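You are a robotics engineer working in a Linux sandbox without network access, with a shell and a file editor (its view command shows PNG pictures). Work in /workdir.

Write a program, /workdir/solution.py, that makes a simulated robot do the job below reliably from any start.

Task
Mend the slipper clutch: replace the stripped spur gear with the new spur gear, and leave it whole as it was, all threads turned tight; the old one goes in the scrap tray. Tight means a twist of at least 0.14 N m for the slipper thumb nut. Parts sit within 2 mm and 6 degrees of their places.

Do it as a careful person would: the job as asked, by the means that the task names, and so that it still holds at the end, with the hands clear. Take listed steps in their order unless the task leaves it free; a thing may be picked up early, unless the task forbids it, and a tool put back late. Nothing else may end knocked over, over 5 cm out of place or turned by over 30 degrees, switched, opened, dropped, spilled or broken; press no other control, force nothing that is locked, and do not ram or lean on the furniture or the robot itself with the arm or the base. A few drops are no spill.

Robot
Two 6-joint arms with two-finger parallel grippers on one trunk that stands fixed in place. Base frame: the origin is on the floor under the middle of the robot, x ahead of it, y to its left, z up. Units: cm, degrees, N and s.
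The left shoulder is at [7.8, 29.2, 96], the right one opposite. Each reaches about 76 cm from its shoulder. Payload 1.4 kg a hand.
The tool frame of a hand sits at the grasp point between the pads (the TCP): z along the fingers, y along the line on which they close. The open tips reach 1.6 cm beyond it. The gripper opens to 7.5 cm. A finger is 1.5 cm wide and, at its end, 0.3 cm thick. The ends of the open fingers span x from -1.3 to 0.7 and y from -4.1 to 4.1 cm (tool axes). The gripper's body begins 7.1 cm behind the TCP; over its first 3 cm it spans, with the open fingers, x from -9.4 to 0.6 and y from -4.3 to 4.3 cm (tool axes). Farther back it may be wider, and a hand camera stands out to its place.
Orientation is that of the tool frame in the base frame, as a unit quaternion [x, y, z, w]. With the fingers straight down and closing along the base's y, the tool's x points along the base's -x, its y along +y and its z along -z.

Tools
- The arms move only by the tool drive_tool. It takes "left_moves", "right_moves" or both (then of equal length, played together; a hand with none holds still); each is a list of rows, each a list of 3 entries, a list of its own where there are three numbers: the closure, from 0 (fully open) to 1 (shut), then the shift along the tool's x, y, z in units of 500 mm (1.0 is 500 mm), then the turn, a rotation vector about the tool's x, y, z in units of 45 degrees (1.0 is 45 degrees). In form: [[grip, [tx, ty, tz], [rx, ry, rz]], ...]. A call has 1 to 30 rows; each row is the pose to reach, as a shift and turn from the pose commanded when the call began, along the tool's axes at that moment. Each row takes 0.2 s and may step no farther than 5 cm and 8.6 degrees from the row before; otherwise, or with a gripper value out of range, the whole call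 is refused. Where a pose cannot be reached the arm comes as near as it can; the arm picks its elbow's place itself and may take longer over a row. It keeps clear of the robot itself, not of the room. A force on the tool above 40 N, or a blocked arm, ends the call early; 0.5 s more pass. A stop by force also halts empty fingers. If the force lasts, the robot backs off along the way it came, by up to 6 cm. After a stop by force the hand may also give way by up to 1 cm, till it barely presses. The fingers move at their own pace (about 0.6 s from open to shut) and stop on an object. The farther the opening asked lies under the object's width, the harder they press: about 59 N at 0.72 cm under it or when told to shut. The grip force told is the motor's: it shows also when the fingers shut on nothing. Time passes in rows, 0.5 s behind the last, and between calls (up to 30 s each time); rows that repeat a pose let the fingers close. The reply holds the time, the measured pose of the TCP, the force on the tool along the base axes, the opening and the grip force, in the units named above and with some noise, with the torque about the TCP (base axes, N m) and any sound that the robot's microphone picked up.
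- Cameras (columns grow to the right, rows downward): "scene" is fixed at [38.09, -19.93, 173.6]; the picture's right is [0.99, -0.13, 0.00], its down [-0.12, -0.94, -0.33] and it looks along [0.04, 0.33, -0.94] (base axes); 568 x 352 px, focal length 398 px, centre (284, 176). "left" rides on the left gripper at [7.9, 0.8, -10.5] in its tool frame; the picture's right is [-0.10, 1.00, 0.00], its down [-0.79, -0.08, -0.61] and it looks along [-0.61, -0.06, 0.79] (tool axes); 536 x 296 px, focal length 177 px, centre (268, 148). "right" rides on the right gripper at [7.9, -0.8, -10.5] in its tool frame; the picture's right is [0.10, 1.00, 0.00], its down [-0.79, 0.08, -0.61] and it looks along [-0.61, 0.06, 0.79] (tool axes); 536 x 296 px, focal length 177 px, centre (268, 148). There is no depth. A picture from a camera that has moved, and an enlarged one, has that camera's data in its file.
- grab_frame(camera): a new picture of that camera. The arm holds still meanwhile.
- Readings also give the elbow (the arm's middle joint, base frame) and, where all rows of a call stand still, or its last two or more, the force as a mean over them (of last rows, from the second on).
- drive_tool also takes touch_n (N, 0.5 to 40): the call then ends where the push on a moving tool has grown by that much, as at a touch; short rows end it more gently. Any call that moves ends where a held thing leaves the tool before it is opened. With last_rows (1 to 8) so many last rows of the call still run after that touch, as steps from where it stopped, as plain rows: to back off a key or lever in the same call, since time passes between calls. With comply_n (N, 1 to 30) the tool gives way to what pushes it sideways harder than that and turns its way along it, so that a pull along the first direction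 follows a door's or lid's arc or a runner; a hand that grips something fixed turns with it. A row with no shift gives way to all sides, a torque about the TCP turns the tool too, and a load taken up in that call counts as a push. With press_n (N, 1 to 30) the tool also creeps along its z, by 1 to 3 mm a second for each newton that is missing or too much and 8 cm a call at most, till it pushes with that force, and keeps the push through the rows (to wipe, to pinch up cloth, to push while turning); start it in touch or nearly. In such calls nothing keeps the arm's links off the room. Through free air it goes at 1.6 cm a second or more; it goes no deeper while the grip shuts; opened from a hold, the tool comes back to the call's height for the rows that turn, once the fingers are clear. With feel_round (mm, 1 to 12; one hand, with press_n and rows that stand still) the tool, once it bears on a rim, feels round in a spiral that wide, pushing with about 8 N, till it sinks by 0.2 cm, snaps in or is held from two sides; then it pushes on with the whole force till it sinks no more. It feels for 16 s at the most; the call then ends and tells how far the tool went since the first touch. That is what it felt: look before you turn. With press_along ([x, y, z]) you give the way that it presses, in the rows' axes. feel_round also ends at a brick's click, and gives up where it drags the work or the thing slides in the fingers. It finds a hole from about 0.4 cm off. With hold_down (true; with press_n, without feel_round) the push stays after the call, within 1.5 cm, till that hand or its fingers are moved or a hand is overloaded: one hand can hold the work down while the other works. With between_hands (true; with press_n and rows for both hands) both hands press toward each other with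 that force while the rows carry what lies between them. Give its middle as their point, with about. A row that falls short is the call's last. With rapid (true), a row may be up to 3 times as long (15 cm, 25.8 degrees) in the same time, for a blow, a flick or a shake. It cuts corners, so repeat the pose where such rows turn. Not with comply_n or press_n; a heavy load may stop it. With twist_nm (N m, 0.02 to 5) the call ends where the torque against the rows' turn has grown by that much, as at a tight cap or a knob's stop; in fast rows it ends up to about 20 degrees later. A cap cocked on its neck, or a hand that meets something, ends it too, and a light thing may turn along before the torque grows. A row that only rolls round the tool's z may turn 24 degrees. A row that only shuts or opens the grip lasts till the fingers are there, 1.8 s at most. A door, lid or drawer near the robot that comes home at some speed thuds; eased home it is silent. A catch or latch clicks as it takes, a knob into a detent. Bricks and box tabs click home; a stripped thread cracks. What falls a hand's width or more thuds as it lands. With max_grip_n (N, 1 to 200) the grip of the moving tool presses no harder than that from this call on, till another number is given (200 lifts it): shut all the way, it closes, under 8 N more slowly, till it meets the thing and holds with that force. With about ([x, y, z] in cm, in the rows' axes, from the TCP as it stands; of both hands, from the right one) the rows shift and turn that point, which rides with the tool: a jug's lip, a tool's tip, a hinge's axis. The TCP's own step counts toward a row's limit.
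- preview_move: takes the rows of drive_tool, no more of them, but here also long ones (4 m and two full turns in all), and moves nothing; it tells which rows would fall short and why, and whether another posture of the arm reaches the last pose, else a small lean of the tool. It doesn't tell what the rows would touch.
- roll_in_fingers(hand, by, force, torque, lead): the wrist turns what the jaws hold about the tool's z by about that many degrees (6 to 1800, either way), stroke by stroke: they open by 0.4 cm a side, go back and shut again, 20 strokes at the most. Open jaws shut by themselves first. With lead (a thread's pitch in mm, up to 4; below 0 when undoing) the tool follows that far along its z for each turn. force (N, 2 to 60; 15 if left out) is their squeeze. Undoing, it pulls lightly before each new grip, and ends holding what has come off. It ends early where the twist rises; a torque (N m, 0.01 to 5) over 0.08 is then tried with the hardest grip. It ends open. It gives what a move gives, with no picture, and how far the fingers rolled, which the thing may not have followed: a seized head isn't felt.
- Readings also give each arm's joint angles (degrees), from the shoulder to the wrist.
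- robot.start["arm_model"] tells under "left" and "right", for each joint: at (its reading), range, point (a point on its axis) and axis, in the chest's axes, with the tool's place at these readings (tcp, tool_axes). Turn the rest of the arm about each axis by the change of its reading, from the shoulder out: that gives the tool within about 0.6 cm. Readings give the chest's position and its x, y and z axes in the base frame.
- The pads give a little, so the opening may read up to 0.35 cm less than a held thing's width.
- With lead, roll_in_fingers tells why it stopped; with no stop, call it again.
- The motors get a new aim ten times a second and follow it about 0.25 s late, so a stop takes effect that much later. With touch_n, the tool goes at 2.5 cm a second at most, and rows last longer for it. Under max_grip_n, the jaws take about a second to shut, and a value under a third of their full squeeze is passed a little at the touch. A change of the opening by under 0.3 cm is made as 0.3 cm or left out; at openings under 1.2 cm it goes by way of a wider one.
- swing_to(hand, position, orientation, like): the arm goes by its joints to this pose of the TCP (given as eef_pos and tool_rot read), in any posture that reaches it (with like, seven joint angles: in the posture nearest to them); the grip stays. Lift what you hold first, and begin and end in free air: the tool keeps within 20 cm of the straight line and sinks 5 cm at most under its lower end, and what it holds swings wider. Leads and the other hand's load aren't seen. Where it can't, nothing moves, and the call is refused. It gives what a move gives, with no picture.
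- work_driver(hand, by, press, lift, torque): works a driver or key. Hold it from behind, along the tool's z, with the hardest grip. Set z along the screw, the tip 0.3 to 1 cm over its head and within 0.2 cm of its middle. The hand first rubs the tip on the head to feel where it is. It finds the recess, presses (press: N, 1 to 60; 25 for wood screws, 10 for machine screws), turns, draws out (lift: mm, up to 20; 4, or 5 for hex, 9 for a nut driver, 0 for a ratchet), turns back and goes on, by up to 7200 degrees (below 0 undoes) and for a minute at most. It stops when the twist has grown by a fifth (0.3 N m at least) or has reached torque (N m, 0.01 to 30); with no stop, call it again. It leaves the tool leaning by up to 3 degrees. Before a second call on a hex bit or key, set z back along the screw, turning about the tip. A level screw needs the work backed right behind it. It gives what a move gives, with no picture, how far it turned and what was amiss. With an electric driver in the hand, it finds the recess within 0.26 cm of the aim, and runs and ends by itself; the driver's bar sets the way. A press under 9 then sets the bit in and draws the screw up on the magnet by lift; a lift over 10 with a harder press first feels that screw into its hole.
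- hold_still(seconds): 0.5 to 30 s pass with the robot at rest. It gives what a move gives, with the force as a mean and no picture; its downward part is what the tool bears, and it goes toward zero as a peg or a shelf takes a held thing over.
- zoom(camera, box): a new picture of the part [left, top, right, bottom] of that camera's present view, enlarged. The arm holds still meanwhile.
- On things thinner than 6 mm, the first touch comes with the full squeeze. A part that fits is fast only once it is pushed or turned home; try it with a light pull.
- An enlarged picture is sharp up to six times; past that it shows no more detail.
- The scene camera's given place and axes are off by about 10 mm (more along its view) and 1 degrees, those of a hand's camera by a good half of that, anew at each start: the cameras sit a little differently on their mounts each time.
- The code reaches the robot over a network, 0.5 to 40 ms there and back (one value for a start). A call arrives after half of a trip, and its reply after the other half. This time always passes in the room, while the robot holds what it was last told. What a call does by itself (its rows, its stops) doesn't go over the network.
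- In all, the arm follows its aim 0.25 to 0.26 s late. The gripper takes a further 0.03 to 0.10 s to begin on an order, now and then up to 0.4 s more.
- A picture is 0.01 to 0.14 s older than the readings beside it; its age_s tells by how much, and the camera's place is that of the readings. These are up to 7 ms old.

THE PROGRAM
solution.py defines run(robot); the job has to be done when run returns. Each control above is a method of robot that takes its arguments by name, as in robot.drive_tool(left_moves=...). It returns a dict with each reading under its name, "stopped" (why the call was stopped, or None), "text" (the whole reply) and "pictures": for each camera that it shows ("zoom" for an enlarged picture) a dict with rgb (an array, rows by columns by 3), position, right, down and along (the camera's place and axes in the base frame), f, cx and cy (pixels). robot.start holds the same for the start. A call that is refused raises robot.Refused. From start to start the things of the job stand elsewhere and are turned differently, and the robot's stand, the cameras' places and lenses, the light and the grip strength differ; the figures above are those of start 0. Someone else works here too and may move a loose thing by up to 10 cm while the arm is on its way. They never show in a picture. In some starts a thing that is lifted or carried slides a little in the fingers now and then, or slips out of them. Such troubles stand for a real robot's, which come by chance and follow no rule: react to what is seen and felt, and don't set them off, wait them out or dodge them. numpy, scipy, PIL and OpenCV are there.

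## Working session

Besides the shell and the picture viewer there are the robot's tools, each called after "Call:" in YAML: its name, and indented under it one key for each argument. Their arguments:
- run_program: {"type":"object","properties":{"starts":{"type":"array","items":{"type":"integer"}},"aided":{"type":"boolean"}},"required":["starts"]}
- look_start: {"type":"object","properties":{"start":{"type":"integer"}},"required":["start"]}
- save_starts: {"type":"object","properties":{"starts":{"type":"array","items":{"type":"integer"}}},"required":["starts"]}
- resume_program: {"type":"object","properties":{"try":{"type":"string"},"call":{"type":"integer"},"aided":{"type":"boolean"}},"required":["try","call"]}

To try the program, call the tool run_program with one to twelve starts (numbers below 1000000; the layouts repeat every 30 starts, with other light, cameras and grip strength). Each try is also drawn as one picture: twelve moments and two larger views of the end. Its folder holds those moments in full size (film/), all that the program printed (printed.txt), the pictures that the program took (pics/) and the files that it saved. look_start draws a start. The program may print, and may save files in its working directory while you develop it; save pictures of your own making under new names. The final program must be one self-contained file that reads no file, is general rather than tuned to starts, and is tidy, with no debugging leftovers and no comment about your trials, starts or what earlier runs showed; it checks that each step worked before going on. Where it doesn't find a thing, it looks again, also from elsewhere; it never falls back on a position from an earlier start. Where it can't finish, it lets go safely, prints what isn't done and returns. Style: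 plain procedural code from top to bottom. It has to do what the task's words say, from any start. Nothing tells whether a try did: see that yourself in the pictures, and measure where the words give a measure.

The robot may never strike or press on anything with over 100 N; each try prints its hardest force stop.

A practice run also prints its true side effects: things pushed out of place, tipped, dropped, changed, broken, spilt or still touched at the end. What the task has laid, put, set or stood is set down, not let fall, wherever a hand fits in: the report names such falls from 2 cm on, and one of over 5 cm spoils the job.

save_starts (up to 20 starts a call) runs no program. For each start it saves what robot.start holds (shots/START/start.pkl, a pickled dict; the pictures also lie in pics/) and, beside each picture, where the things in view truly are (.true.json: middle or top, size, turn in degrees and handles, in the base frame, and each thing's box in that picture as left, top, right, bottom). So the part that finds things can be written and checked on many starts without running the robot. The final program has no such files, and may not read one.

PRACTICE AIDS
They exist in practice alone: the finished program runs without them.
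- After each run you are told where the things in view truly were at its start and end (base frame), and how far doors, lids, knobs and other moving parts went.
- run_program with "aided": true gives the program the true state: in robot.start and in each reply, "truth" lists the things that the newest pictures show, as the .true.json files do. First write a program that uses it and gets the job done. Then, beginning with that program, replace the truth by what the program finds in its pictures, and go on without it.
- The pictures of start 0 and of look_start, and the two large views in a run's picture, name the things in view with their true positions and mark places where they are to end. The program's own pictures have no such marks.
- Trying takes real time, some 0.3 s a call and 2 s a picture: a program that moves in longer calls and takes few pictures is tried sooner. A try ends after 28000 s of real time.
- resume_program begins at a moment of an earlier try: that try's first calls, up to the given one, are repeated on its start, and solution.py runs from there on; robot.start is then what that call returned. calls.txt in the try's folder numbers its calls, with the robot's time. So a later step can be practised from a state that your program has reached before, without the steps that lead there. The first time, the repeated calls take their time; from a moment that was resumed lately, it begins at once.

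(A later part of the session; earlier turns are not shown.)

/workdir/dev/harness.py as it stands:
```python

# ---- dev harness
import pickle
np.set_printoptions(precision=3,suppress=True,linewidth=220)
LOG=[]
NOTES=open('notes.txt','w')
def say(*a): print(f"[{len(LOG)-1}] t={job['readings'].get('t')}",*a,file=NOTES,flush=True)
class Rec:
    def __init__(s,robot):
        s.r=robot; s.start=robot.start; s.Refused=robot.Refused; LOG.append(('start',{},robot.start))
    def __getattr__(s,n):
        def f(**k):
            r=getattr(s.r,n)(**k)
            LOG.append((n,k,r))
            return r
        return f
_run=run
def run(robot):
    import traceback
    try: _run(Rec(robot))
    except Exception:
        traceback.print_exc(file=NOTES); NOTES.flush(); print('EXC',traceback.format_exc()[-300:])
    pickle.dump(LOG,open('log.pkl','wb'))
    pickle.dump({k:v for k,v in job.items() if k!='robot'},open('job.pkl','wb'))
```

```bash
cd /workdir; for d in runs/017*; do echo $d; grep -v -E '^ +\[' $d/notes.txt | cut -c1-260; done
```

```text
runs/017_start13
[6] t=7.7 eye left [-0.324 -0.2    0.419  0.003 -0.008  0.001] 0.9785714285714285
[8] t=7.7 mat [40.295 12.723 76.6  ] -43.106683571361636 0.5516493055555556
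[9] t=7.7 tray [14.4  3.2] 0.0 0.5714285714285714
[11] t=11.2 locate left [ 0.205  0.06   0.017  0.084  0.111 -0.278]
[12] t=11.2 (array([[ 1.   ,  0.   , -0.   ,  0.007],
[13] t=11.2 tray [14.8  3.2] 5.0 0.5089285714285714
[14] t=11.2 preview every row is in reach
[15] t=11.2 preview every row is in reach
runs/017_start18
[6] t=6.8 eye left [ 0.08  -0.229 -0.137  0.004 -0.006 -0.006] 0.9785714285714285
[8] t=6.8 mat [45.586 -2.509 76.6  ] 132.61502716277096 0.38064236111111116
[13] t=12.4 eye left [ 0.007  0.066  0.033  0.004 -0.001  0.002] 0.9428571428571428
[15] t=12.4 mat [46.138 -3.515 76.6  ] 132.85009854220408 0.3567708333333333
[18] t=16.8 locate left None
[19] t=16.8 (array([[ 1.   ,  0.   , -0.   , -0.196],
[21] t=16.8 preview left hand would fall short: row 1 (row 1: the arm would meet the robot's body; short by 16.3 cm and 1.0 degrees; no clear posture reaches the last pose from here)
[22] t=16.8 preview left hand would fall short: row 1 (row 1: the arm would meet the robot's body; short by 20.4 cm and 1.0 degrees; no clear posture reaches the last pose from here)
runs/017_start23
[6] t=6.7 eye left [ 1.164  0.161 -0.666  0.009  0.001 -0.009] 0.9928571428571429
[8] t=6.7 mat [45.169  5.265 76.6  ] -47.60081055324322 0.6953125000000001
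[9] t=6.7 tray [13.6 -1.6] 10.0 0.33035714285714285
[11] t=10.6 locate left [-0.034 -0.484 -0.01  -0.116  0.159  0.026]
[12] t=10.6 (array([[ 1.   ,  0.   , -0.   ,  0.013],
[13] t=10.6 tray [13.6 -1.6] 5.0 0.4642857142857143
[14] t=10.6 preview every row is in reach
[15] t=10.6 preview every row is in reach
runs/017_start35
[6] t=7.3 eye left [ 0.255  0.387  0.18   0.003  0.    -0.002] 0.9785714285714285
[8] t=7.3 mat [50.723 10.218 76.6  ] -43.41896828637041 0.5243055555555556
[9] t=7.3 tray [15.2  3.2] -10.0 0.3928571428571429
[11] t=11.6 locate left [ 0.116  0.161  0.457  0.244  0.087 -0.3  ]
[12] t=11.6 (array([[ 1.   ,  0.   , -0.   ,  0.005],
[13] t=11.6 tray [14.8  2.8] -5.0 0.45535714285714285
[14] t=11.6 preview every row is in reach
[15] t=11.6 preview every row is in reach
runs/017_start40
[6] t=6.9 eye left [-0.038  0.192  0.655 -0.005 -0.01  -0.006] 0.9785714285714285
[8] t=6.9 mat [47.176  6.23  76.6  ] -44.098672388498954 0.4470486111111111
[9] t=6.9 tray [14.4  3.2] 5.0 0.5357142857142857
[11] t=10.9 locate left [-0.222  0.925 -0.    -0.066  0.203  0.06 ]
[12] t=10.9 (array([[ 1.   ,  0.   ,  0.   ,  0.003],
[13] t=10.9 tray [14.8  3.2] 0.0 0.5178571428571429
[14] t=10.9 preview every row is in reach
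[15] t=10.9 preview every row is in reach
runs/017_start8
[6] t=7.5 eye left [ 1.041  0.026 -0.375  0.001  0.001  0.002] 0.9857142857142858
[8] t=7.5 mat [55.637  9.596 76.6  ] 133.70138055292784 0.3359375
[13] t=13.5 eye left [ 0.072  0.064  0.107  0.002 -0.007  0.004] 0.9071428571428571
[15] t=13.5 mat [56.029  6.605 76.6  ] 134.6786608556434 0.31901041666666663
[18] t=18.0 locate left None
[19] t=18.0 (array([[ 1.   , -0.   , -0.   , -1.239],
[21] t=18.0 preview left hand would fall short: row 1 (row 1: the arm would meet the robot's body; short by 16.1 cm and 1.0 degrees; no clear posture reaches the last pose from here)
[22] t=18.0 preview left hand would fall short: row 1 (row 1: the arm would meet the robot's body; short by 20.4 cm and 1.0 degrees; no clear posture reaches the last pose from here)
```

```bash
cd /workdir && ls . src dev runs && wc -l src/* && cat build.py && cat src/_head.py src/a_geom.py src/b_arm.py
```

```text
.:
build.py
dev
mont.py
pics
runs
shots
solution.py
src
start0

dev:
base.py
e1.py
e2.py
e3.py
e4.py
e5.py
e6.py
g.pkl
grid.py
harness.py
kin.py
kin_part.py
lib.py
showlog.py
t5.py
t_err.py
t_f.py
t_fing.py
t_fr.py
t_grid.py
t_stair.py
t_tip.py
views.py
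x1.py
x2.py
x3.py
x4.py
x5.py
xsetup.py

runs:
003_start8
004_start0
005_start0
005_start29
005_start3
006_start10
007_start0
007_start3
008_start0
008_start3
009_start0
009_start4
010_start4
011_start13
011_start18
011_start2
011_start25
011_start29
011_start3
012_start3
013_start3
014_start3
015_start3
016_start3
017_start13
017_start18
017_start23
017_start35
017_start40
017_start8

src:
_head.py
a_geom.py
b_arm.py
c_vision.py
d_look.py
e_parts.py
f_room.py
g_find.py
    7 src/_head.py
   49 src/a_geom.py
  186 src/b_arm.py
  220 src/c_vision.py
   86 src/d_look.py
  115 src/e_parts.py
  138 src/f_room.py
   93 src/g_find.py
  894 total
import sys,glob,re
mode=sys.argv[1]
parts=['src/_head.py']+sorted(glob.glob('src/[a-z]_*.py'))
src=''.join(open(f).read()+('\n' if i else '') for i,f in enumerate(parts))
if mode=='final':
    src=''.join(l for l in src.splitlines(True) if not l.rstrip().endswith('#D')).rstrip()+'\n'
else:
    if mode!='dev': src+=open(mode).read()
    src+=open('dev/harness.py').read()
compile(src,'solution.py','exec')
open('solution.py','w').write(src)
print(len(src.splitlines()),'lines')
import cv2
import numpy as np
from numpy.linalg import inv, norm
from scipy import ndimage
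from scipy.optimize import least_squares
from scipy.spatial.transform import Rotation

# ---------------------------------------------------------------- geometry

def turn(vector):
    """Rotation matrix of a rotation vector (radians)."""
    return cv2.Rodrigues(np.asarray(vector, float))[0]


def turn_vector(matrix):
    return Rotation.from_matrix(matrix).as_rotvec()


def yaw_matrix(degrees):
    return turn([0, 0, np.radians(degrees)])


def frame(position=(0, 0, 0), rotation=np.eye(3)):
    pose = np.eye(4)
    pose[:3, :3] = rotation
    pose[:3, 3] = position
    return pose


def carry(pose, points):
    """Points of a frame, seen from the frame in which its pose is given."""
    return np.asarray(points, float) @ pose[:3, :3].T + pose[:3, 3]


def nudged(pose, step):
    """A pose shifted by step[:3] and turned about its own origin by step[3:]."""
    return frame(pose[:3, 3] + step[:3], turn(step[3:]) @ pose[:3, :3])


def gap(goal, pose):
    """The step that leads from pose to goal."""
    return np.r_[goal[:3, 3] - pose[:3, 3], turn_vector(goal[:3, :3] @ pose[:3, :3].T)]


def wrap(value, period):
    return (value + period / 2) % period - period / 2


def unit(vectors):
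    return vectors / (np.linalg.norm(vectors, axis=-1, keepdims=True) + 1e-12)


def bearing(vector):
    return np.degrees(np.arctan2(vector[1], vector[0]))



# ---------------------------------------------------------------- the arms
# Poses are true tool poses in the mat frame: origin in the middle of the mat's top, x from the
# gearbox toward the motor, z up. The motors read a little off; the offset is learnt from pictures.

JOINTS = [0, 1, 3, 4, 5, 6]
FRICTION = np.radians([0.3, 1.0, 0.35, 0.4, 0.6, 0.35])
FULL_OPENING = 7.5
DOUBTS = np.r_[[0.03] * 6, [0.02] * 4, [0.5] * 3, [0.02] * 3, [2.0] * 3, 0.01, 0.01, 0.06]
PLAY = np.radians([0.18, 0.05, 0.05, 0.08, 0.1, 0.1])

job = {}


def call(name, **arguments):
    reply = getattr(job["robot"], name)(**arguments)
    job["readings"].update(reply)
    return reply


def reading(arm, name):
    return np.array(job["readings"][arm["side"] + "_" + name], float)


def finger_gap(arm):
    return float(reading(arm, "gripper_width"))


def read_pose(arm):
    return frame(reading(arm, "eef_pos"), Rotation.from_quat(reading(arm, "tool_rot")).as_matrix())


def read_angles(arm):
    return solve_angles(arm, read_pose(arm), np.radians(reading(arm, "joint angles")[JOINTS]), 0)[0]


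def make_arm(side):
    start = job["robot"].start
    model = start["arm_model"][side]
    chest = frame(start["chest position"], np.array(start["chest axes"], float).T)
    u, _, vt = np.linalg.svd(np.array(model["tool_axes"], float).T)
    arm = {"side": side, "axes": unit(np.array(model["axis"], float)[JOINTS]) @ chest[:3, :3].T,
           "points": carry(chest, np.array(model["point"])[JOINTS]), "zero": np.radians(model["at"])[JOINTS],
           "limits": np.radians(model["range"])[JOINTS].T, "tool": chest @ frame(model["tcp"], u @ vt),
           "offsets": np.zeros(len(DOUBTS) + 6), "spread": np.diag(np.r_[DOUBTS, PLAY] ** 2),
           "droop": np.zeros(6), "opening": FULL_OPENING, "holds": None}
    arm["aim"] = read_angles(arm)
    arm["lens"] = make_view(start["pictures"][side])
    arm["eye"] = inv(read_pose(arm)) @ arm["lens"]["claimed"]
    return arm


def forward(arm, angles):
    """The tool pose that the motors read at these joint angles, and its change with each joint."""
    link, axes, points = frame(), [], []
    for axis, point, change in zip(arm["axes"], arm["points"], angles - arm["zero"]):
        axes.append(link[:3, :3] @ axis)
        points.append(carry(link, point))
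        rotation = turn(axis * change)
        link = link @ frame(point - rotation @ point, rotation)
    pose = link @ arm["tool"]
    return pose, np.hstack([np.cross(axes, pose[:3, 3] - points), axes]).T


def offset_terms(pose, slopes):
    """How joint offsets, sag, the hand's seat, the mat's place and joint play shift the tool."""
    terms = np.zeros((6, len(DOUBTS) + 6))
    terms[:, :6] = terms[:, 22:] = slopes
    terms[:, 6:10] = slopes[:, 1:5] * slopes[2, 1:5] / 30
    terms[:3, 10:13] = terms[3:, 13:16] = pose[:3, :3]
    terms[:, 16:22] = np.eye(6)
    terms[:3, 19:22] = np.cross(np.eye(3), pose[:3, 3] - job["mat"][:3, 3]).T
    return terms


def true_pose(arm, angles=None):
    pose, slopes = forward(arm, read_angles(arm) if angles is None else angles)
    return inv(job["mat"]) @ nudged(pose, offset_terms(pose, slopes) @ arm["offsets"])


def learn_offsets(arm, seen):
    """Kalman update of the offsets with a tool pose that a picture gave."""
    pose, slopes = forward(arm, read_angles(arm))
    terms, spread = offset_terms(pose, slopes), arm["spread"]
    spread[22:], spread[:, 22:] = 0, 0
    spread += np.diag(np.r_[0.01 * DOUBTS, PLAY] ** 2)
    arm["offsets"][22:] = 0
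    noise = np.diag(np.r_[[0.015] * 3, [0.001] * 3] ** 2)
    gain = spread @ terms.T @ inv(terms @ spread @ terms.T + noise)
    arm["offsets"] += gain @ (gap(job["mat"] @ seen, pose) - terms @ arm["offsets"])
    arm["spread"] = spread - gain @ terms @ spread


def solve_angles(arm, goal, angles, corrected=1):
    """Joint angles for a pose in the base frame, and whether they reach it."""
    for _ in range(25):
        pose, slopes = forward(arm, angles)
        miss = gap(goal, nudged(pose, offset_terms(pose, slopes) @ arm["offsets"]) if corrected else pose)
        if norm(miss[:3]) + 20 * norm(miss[3:]) < 0.003:
            return angles, True
        step = np.linalg.solve(slopes.T @ slopes + 1e-5 * np.eye(6), slopes.T @ miss)
        angles = angles + step * min(1, 0.4 / np.abs(step).max())
    return angles, False


def joint_room(arm, angles):
    """Degrees left to the nearest joint limit."""
    return np.degrees(min((angles - arm["limits"][0]).min(), (arm["limits"][1] - angles).min()))


def hand_pose(place, heading, tilt):
    """Fingers down and closing level, leaning forward by tilt along this heading."""
    return frame(place, yaw_matrix(heading) @ turn([0, -np.radians(tilt), 0]) @ np.diag([-1.0, 1, -1]))


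def between(start, goal, step=2.5, turn_step=5.5):
    """Poses on the straight way from start (left out) to goal, slow at both ends."""
    way = gap(goal, start)
    count = int(np.ceil(max(norm(way[:3]) / step, np.degrees(norm(way[3:])) / turn_step, 1)))
    shares = np.array([0.4] + [1.0] * count + [0.4]) if count > 1 else np.ones(2)
    return [nudged(start, way * share) for share in np.cumsum(shares) / shares.sum()]


def joint_path(arm, poses):
    """The present joint angles and those of these poses, or None if one is out of reach."""
    path = [read_angles(arm)]
    for pose in poses:
        angles, reached = solve_angles(arm, job["mat"] @ pose, path[-1])
        if not reached or joint_room(arm, angles) < min(0.7, joint_room(arm, path[0]) - 0.3):
            return None
        path.append(angles)
    return path


def tool_row(arm, step):
    return [1 - arm["opening"] / FULL_OPENING, (step[:3, 3] / 50).tolist(),
            (np.degrees(turn_vector(step[:3, :3])) / 45).tolist()]


def send(arm, aims, **options):
    """Play rows of joint angles as tool rows, in as many calls as it takes."""
    rows = [arm["aim"]]
    for aim in aims:
        way = gap(forward(arm, aim)[0], forward(arm, rows[-1])[0])
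        parts = int(max(norm(way[:3]) / 4.6, np.degrees(norm(way[3:])) / 8.2)) + 1
        rows += list(np.linspace(rows[-1], aim, parts + 1)[1:])
    for first in range(1, len(rows), 30):
        origin = inv(forward(arm, arm["aim"])[0])
        moves = [tool_row(arm, origin @ forward(arm, aim)[0]) for aim in rows[first:first + 30]]
        reply = call("drive_tool", **{arm["side"] + "_moves": moves}, **options)
        arm["aim"] = rows[first:first + 30][-1]
        if reply["stopped"]:
            arm["aim"] = read_angles(arm)
            break
    return reply


def follow(arm, poses, **options):
    """Go through these poses, with each joint's aim ahead of it by its friction."""
    path = joint_path(arm, poses)
    if path is None:
        raise RuntimeError("the %s arm cannot reach where it has to go" % arm["side"])
    lead, aims = np.clip(arm["aim"] - path[0] - arm["droop"], -FRICTION, FRICTION), []
    for before, angles in zip(path, path[1:]):
        lead = np.clip(lead + 30 * (angles - before), -FRICTION, FRICTION)
        aims.append(np.clip(angles + lead + arm["droop"], arm["limits"][0] + 0.002, arm["limits"][1] - 0.002))
    reply = send(arm, aims, **options)
    job.setdefault("moves", []).append((arm["side"], path, aims, read_angles(arm), reply["stopped"]))  #D
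    return reply


def move(arm, goal, step=2.5, **options):
    return follow(arm, between(true_pose(arm), goal, step), **options)


def settle(arm, goal, size=1.5, count=20):
    """Shake the joints free of their friction about the goal, ever more gently."""
    angles = joint_path(arm, [goal])[-1] + arm["droop"]
    reply = send(arm, [angles + FRICTION * size * max(0, 1 - k / count) * (-1) ** (k // 2) for k in range(count + 1)])
    job.setdefault("settles", []).append((arm["side"], angles, read_angles(arm)))  #D
    return reply


def set_fingers(arm, opening, **options):
    arm["opening"] = float(np.clip(opening, 0, FULL_OPENING))
    return send(arm, [arm["aim"]], **options)
```

```bash
cd /workdir && cat src/c_vision.py src/d_look.py
```

```text
# ---------------------------------------------------------------- pictures

def make_view(picture):
    """A picture with its lens data and the camera pose that the motors claim."""
    axes = np.array([picture["right"], picture["down"], picture["along"]], float).T
    u, _, vt = np.linalg.svd(axes)
    rgb = np.asarray(picture["rgb"])[..., :3]
    return {"rgb": rgb, "f": picture["f"], "centre": np.array([picture["cx"], picture["cy"]], float),
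            "claimed": frame(picture["position"], u @ vt),
            "soft": cv2.GaussianBlur(16 * np.sqrt(rgb.astype(np.float32) + 6), (0, 0), 0.8)}


def project(view, points, camera=None):
    local = carry(inv(view["pose"] if camera is None else camera), points)
    return view["centre"] + view["f"] * local[..., :2] / np.maximum(local[..., 2:], 0.1)


def on_level(view, pixels, height):
    """Where the rays through these pixels meet the level plane at this height."""
    flat = (np.asarray(pixels, float) - view["centre"]) / view["f"]
    rays = np.concatenate([flat, np.ones_like(flat[..., :1])], -1) @ view["pose"][:3, :3].T
    eye = view["pose"][:3, 3]
    return eye + rays * (height - eye[2]) / np.minimum(rays[..., 2:], -1e-3)


def sample(image, pixels):
    """Image values at a two-dimensional array of pixel places."""
    grid = (pixels - 0.5).astype(np.float32)
    return cv2.remap(image, grid[..., 0], grid[..., 1], cv2.INTER_LINEAR, borderMode=cv2.BORDER_REPLICATE)


def in_picture(view, pixels, margin=2):
    rows, columns = view["rgb"].shape[:2]
    return np.all((pixels > margin) & (pixels < np.array([columns, rows]) - margin), -1)


def colour_mask(view, name):
    smooth = cv2.GaussianBlur(view["rgb"].astype(np.float32), (0, 0), 1.0) + 1
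    r, g, b = smooth[..., 0], smooth[..., 1], smooth[..., 2]
    if name == "mat":
        return (b > 1.08 * r) & (g > 1.04 * r) & (r > 0.36 * b) & (g > 0.6 * b) & (b > 0.93 * g) & (b > 35)
    if name == "blue":
        return (r < 0.42 * b) & (g < 0.68 * b) & (b > 40)
    if name == "gold":
        return (b < 0.42 * r) & (g > 0.55 * r) & (g < 1.02 * r) & (r > 45)
    if name == "green":
        return (g > 1.35 * r) & (g > 1.15 * b) & (g > 25)
    if name == "red":
        return (g < 0.52 * r) & (b < 0.58 * r) & (r > 50)
    low, high = smooth.min(-1), smooth.max(-1)
    level = np.median(g[colour_mask(view, "mat")]) if colour_mask(view, "mat").any() else 160.0
    if name == "white":
        return (low > 0.8 * high) & (low > min(0.95 * level, 205)) & (r > 0.88 * b)
    return (low > 0.62 * high) & (high < 0.8 * level)


# ---------------------------------------------------------------- camera pose from the mat's grid

def grid_line_points(view):
    """Rays to the middles of the bright lines on the mat, their directions and their strengths."""
    rgb = view["rgb"]
    light = np.log(rgb[..., 0].astype(np.float32) * 0.6 + rgb[..., 1].astype(np.float32) * 0.4 + 8)
    gx, gy, xx, xy, yy = [ndimage.gaussian_filter(light, 1.2, order=order)
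                          for order in ((0, 1), (1, 0), (0, 2), (1, 1), (2, 0))]
    root = np.sqrt((xx - yy) ** 2 / 4 + xy ** 2)
    across, along = (xx + yy) / 2 - root, (xx + yy) / 2 + root
    angle = 0.5 * np.arctan2(2 * xy, xx - yy) + np.pi / 2
    shift = -(gx * np.cos(angle) + gy * np.sin(angle)) / np.minimum(across, -1e-6)
    du, dv = shift * np.cos(angle), shift * np.sin(angle)
    good = (across < -0.003) & (np.abs(along) < -0.45 * across) & (np.abs(du) < 0.55) & (np.abs(dv) < 0.55)
    good &= ndimage.binary_erosion(colour_mask(view, "mat"), iterations=3)
    weight = np.maximum(-across, 0) ** 2
    angle = 0.5 * np.arctan2(ndimage.gaussian_filter(weight * np.sin(2 * angle), 1.5),
                             ndimage.gaussian_filter(weight * np.cos(2 * angle), 1.5))[good]
    v, u = np.nonzero(good)
    flat = (np.c_[u + 0.5 + du[good], v + 0.5 + dv[good]] - view["centre"]) / view["f"]
    return np.c_[flat, np.ones(len(u))], np.c_[-np.sin(angle), np.cos(angle), np.zeros(len(u))], -across[good]


def line_bearings(rays, directions, rotation):
    normals = np.cross(rays, directions) @ rotation.T
    return np.arctan2(normals[:, 0], -normals[:, 1])


def square_up(rays, directions, rotation):
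    """Turn the camera until the lines run along the mat's axes."""
    for spread in np.radians([8, 8, 5, 5, 3, 3, 2, 2, 2]):
        angles = line_bearings(rays, directions, rotation)
        error = wrap(angles, np.pi / 2)
        slope = np.array([wrap(line_bearings(rays, directions, turn(1e-4 * axis) @ rotation) - angles, np.pi) / 1e-4
                          for axis in np.eye(3)]).T
        weight = 1 / (1 + (error / spread) ** 2) ** 2 / (1 + 0.3 * np.sum(slope ** 2, 1))
        normal = slope.T @ (slope * weight[:, None]) + 1e-3 * np.eye(3)
        rotation = turn(-np.linalg.solve(normal, slope.T @ (weight * error))) @ rotation
    return rotation


def grid_pose(view, guess, height_doubt=1.5):
    """Camera pose in the mat frame from the 1 cm and 5 cm lines, or None if too few are seen."""
    rays, directions, strength = grid_line_points(view)
    steep = (unit(rays) @ guess[:3, :3].T)[:, 2] < -0.33
    if steep.sum() < 300:
        return None
    rays, directions, strength = rays[steep], directions[steep], strength[steep]
    rotation = square_up(rays, directions, guess[:3, :3])
    angles = line_bearings(rays, directions, rotation)
    straight = np.abs(wrap(angles, np.pi / 2)) < np.radians(7)
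    rays, strength = rays[straight], strength[straight]
    family = (np.abs(wrap(angles[straight], np.pi)) < np.pi / 4).astype(int)
    if min(family.sum(), (1 - family).sum()) < 100:
        return None
    each = np.arange(len(rays))
    world = rays @ rotation.T
    spots = world[:, :2] / -world[:, 2:]
    spread = np.sum((spots - np.median(spots, 0)) ** 2, 1)
    weight = np.exp(-spread * guess[2, 3] ** 2 / 98)
    heights = guess[2, 3] + np.arange(-height_doubt, height_doubt, 0.03)
    waves = [np.exp(2j * np.pi * np.outer(heights, spots[family == k, k])) @ weight[family == k] for k in (0, 1)]
    best = np.argmax(np.abs(waves[0]) + np.abs(waves[1]))
    place = np.r_[[-np.angle(wave[best]) / (2 * np.pi) for wave in waves], heights[best]]
    for width, span in ((0.15, 7), (0.12, 10), (0.08, 15), (0.05, 30), (0.03, 50), (0.03, 50), (0.02, 50), (0.02, 50)):
        world = rays @ rotation.T
        spots = world[:, :2] / -world[:, 2:]
        cross = spots[each, family]
        error = wrap(place[family] + place[2] * cross, 1.0)
        slope = np.zeros((len(rays), 6))
        slope[each, family] = 1
        slope[:, 2] = cross
        for k in range(3):
            moved = np.cross(np.eye(3)[k], world)
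            slope[:, 3 + k] = place[2] * (moved[each, family] + cross * moved[:, 2]) / -world[:, 2]
        weight = np.exp(-spread * place[2] ** 2 / (2 * span ** 2)) / (1 + (error / width) ** 2) ** 2
        weight /= 1 + np.sum(spots ** 2, 1)
        normal = slope.T @ (slope * weight[:, None]) + 1e-6 * np.eye(6)
        step = -np.linalg.solve(normal, slope.T @ (weight * error))
        place, rotation = place + step[:3], turn(step[3:]) @ rotation
    fits = np.abs(error) < 0.08
    if fits.mean() < 0.65 or 0.03 * np.sqrt(np.diag(inv(normal))[:3].max()) > 0.06:
        return None
    number = np.round(place[family] + place[2] * cross).astype(int) % 5
    for k in (0, 1):
        bold = np.array([strength[fits & (family == k) & (number == j)].sum()
                         / (np.sum(fits & (family == k) & (number == j)) + 20) for j in range(5)])
        clear = np.sort(bold)[-1] > 1.4 * np.sort(bold)[-2]
        place[k] = guess[k, 3] + wrap(place[k] - np.argmax(bold) - guess[k, 3], 5 if clear else 1)
    return frame(place, rotation)


# ---------------------------------------------------------------- fitting outlines to edges

def outline_pixels(view, outline, camera=None):
    """Pixels and unit normals of an outline given as points and tangents."""
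    points, tangents = outline
    pixels = project(view, points, camera)
    along = unit(project(view, points + 0.01 * tangents, camera) - pixels)
    return pixels, np.c_[-along[:, 1], along[:, 0]]


def edge_offsets(view, pixels, normals, reach):
    """For each pixel, how far along its normal the nearest strong edge lies, and its strength."""
    steps = np.arange(-reach - 1, reach + 1.01, 0.5)
    strip = sample(view["soft"], pixels[:, None] + steps[None, :, None] * normals[:, None])
    slope = np.linalg.norm(strip[:, 2:] - strip[:, :-2], axis=2) / np.sqrt(3)
    steps = steps[1:-1]
    peaks = (slope[:, 1:-1] >= slope[:, :-2]) & (slope[:, 1:-1] >= slope[:, 2:])
    liking = peaks * np.sqrt(slope[:, 1:-1]) * np.exp(-0.5 * (steps[1:-1] / reach) ** 2)
    best, each = np.argmax(liking, 1) + 1, np.arange(len(pixels))
    before, top, after = slope[each, best - 1], slope[each, best], slope[each, best + 1]
    fine = np.clip(0.5 * (before - after) / np.minimum(before - 2 * top + after, -1e-6), -0.5, 0.5)
    return steps[best] + 0.5 * fine, top * peaks.any(1) * in_picture(view, pixels)


def edge_map(view, pixels, normals, reach):
    """How well an outline lies on edges, for every shift of up to reach pixels."""
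    pad = reach + 1
    gx, gy = [np.pad(cv2.Sobel(view["soft"], cv2.CV_32F, *order) / 8, ((pad, pad), (pad, pad), (0, 0)))
              for order in ((1, 0), (0, 1))]
    xx, xy, yy = (gx * gx).mean(2), (gx * gy).mean(2), (gy * gy).mean(2)
    score = np.zeros((2 * reach + 1, 2 * reach + 1), np.float32)
    seen = in_picture(view, pixels, 0)
    for (u, v), (a, b) in zip(pixels[seen].astype(int), normals[seen]):
        cut = np.s_[v + 1:v + 2 * reach + 2, u + 1:u + 2 * reach + 2]
        across = a * a * xx[cut] + 2 * a * b * xy[cut] + b * b * yy[cut]
        total = xx[cut] + yy[cut]
        score += (across / (total + 1e-3)) ** 4 * total / (total + 12)
    return score / len(pixels)


def best_shift(score):
    score = cv2.GaussianBlur(score, (0, 0), 1.0)
    v, u = np.unravel_index(np.argmax(score), score.shape)
    return np.array([u, v], float) - len(score) // 2, float(score[v, u])


def fit_outline(views, draw, start, doubt, reaches=(5, 3, 2, 2, 1.5), centre=None):
    """Adjust numbers until draw(view, numbers), pixels and normals, lies on edges in all views.

    Returns the numbers and the share of the outline that found its edge.
    """
    numbers, doubt = np.array(start, float), np.asarray(doubt, float)
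    centre = numbers.copy() if centre is None else centre
    for reach in reaches:
        slopes, offsets, strengths = [], [], []
        for view in views:
            pixels, normals = draw(view, numbers)
            offset, strength = edge_offsets(view, pixels, normals, reach)
            slopes.append(np.array([np.sum((draw(view, numbers + 1e-4 * axis)[0] - pixels) * normals, 1) / 1e-4
                                    for axis in np.eye(len(numbers))]).T)
            offsets.append(offset)
            strengths.append(strength)
        slope, offset, strength = np.vstack(slopes), np.concatenate(offsets), np.concatenate(strengths)
        step = np.zeros(len(numbers))
        for width in (reach, reach / 2, reach / 3):
            weight = strength ** 2 / (strength ** 2 + 36) / (1 + ((offset - slope @ step) / width) ** 2) ** 2
            step = np.linalg.solve(slope.T @ (slope * weight[:, None]) + np.diag(doubt ** -2.0),
                                   slope.T @ (weight * offset) + (centre - numbers) / doubt ** 2)
        numbers += step
    return numbers, float(np.mean((strength > 3) & (np.abs(offset - slope @ step) < 0.9)))



# ---------------------------------------------------------------- looking with a hand's camera

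def line_outline(start, end, count):
    return np.linspace(start, end, count), np.tile(unit(np.subtract(end, start)), (count, 1))


def ring_outline(radius, height, count=48):
    angles = np.arange(count) * 2 * np.pi / count
    ring = np.c_[np.cos(angles), np.sin(angles), np.zeros(count)]
    return radius * ring + [0, 0, height], np.c_[-ring[:, 1], ring[:, 0], ring[:, 2]]


def joined(outlines):
    return [np.vstack([outline[k] for outline in outlines]) for k in (0, 1)]


def finger_outline(side, opening):
    """Edges of one finger's end in the tool frame."""
    y = 0.5165 * opening
    parts = [line_outline([0.62, y + 0.192, 1.4], [0.62, y + 0.451, -0.04], 24),
             line_outline([0.6, y + 0.07, 1.57], [0.6, y + 0.15, 1.57], 6)]
    if opening > 1:
        parts.append(line_outline([0.35, y - 0.09, 1.6], [-0.35, y - 0.09, 1.6], 10))
    return [part * [1, side, 1] for part in joined(parts)]


def enlarged(arm, middle, times):
    """An enlarged picture about a pixel of the hand's camera."""
    size = np.array(arm["lens"]["rgb"].shape[1::-1])
    corner = np.round(np.clip(middle - size / times / 2, 0, size - size / times))
    box = np.r_[corner, corner + np.floor(size / times)].astype(int).tolist()
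    return make_view(call("zoom", camera=arm["side"], box=box)["pictures"]["zoom"])


def pixel_of(arm, point):
    """Where the hand's camera now sees a point of the tool frame."""
    return project(arm["lens"], point, arm["eye"])


def calibrate_eye(arm):
    """Find the camera's true seat on the hand from the open and the shut fingertips."""
    views = []
    for opening in (0, FULL_OPENING):
        set_fingers(arm, opening)
        views.append(dict(enlarged(arm, pixel_of(arm, [0, 0, 1.0]), 3.35), opening=opening))
    eye, step = arm["eye"], np.zeros(6)
    doubt = np.r_[[1.0] * 3, [0.012] * 3]
    tips = np.array([[0.6, -4, 1.57], [0.6, 4, 1.57]])
    seen = [project(views[1], tip, eye)
            + best_shift(edge_map(views[1], *outline_pixels(views[1], finger_outline(side, FULL_OPENING), eye), 70))[0]
            for side, tip in zip((-1, 1), tips)]
    step = least_squares(lambda x: np.r_[np.ravel(project(views[1], tips, nudged(eye, x)) - seen), x / doubt], step).x

    def draw(view, numbers):
        return outline_pixels(view, joined([finger_outline(side, view["opening"]) for side in (-1, 1)]),
                              nudged(eye, numbers))

    step, share = fit_outline(views, draw, step, doubt, (8, 8, 5, 5, 3, 3, 2, 2), np.zeros(6))
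    say("eye", arm["side"], step, share)  #D
    if share > 0.6:
        arm["eye"] = nudged(eye, step)
    return share > 0.6


def locate(arm, height_doubt=0.5):
    """Take a picture of the mat and learn from its grid where the hand truly is."""
    guess = true_pose(arm) @ arm["eye"]
    view = enlarged(arm, np.array([268, 74]), 2)
    pose = grid_pose(view, guess, height_doubt)
    view["sure"] = pose is not None
    view["pose"] = pose if view["sure"] else guess
    say("locate", arm["side"], None if pose is None else gap(pose @ inv(arm["eye"]), true_pose(arm)) * [1, 1, 1, 57, 57, 57])  #D
    if view["sure"]:
        learn_offsets(arm, pose @ inv(arm["eye"]))
        job.setdefault("looks", []).append((arm["side"], read_angles(arm), pose @ inv(arm["eye"]), len(job.get("moves", []))))  #D
    return view


def close_view(arm, point, times):
    """An enlarged picture of a point over the mat."""
    tool = true_pose(arm)
    view = enlarged(arm, pixel_of(arm, carry(inv(tool), point)), times)
    view.update(pose=tool @ arm["eye"], tool=tool, opening=finger_gap(arm))
    job.setdefault("views", {})[len(LOG) - 1] = {k: view[k] for k in ("pose", "tool", "opening")}  #D
    return view
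```

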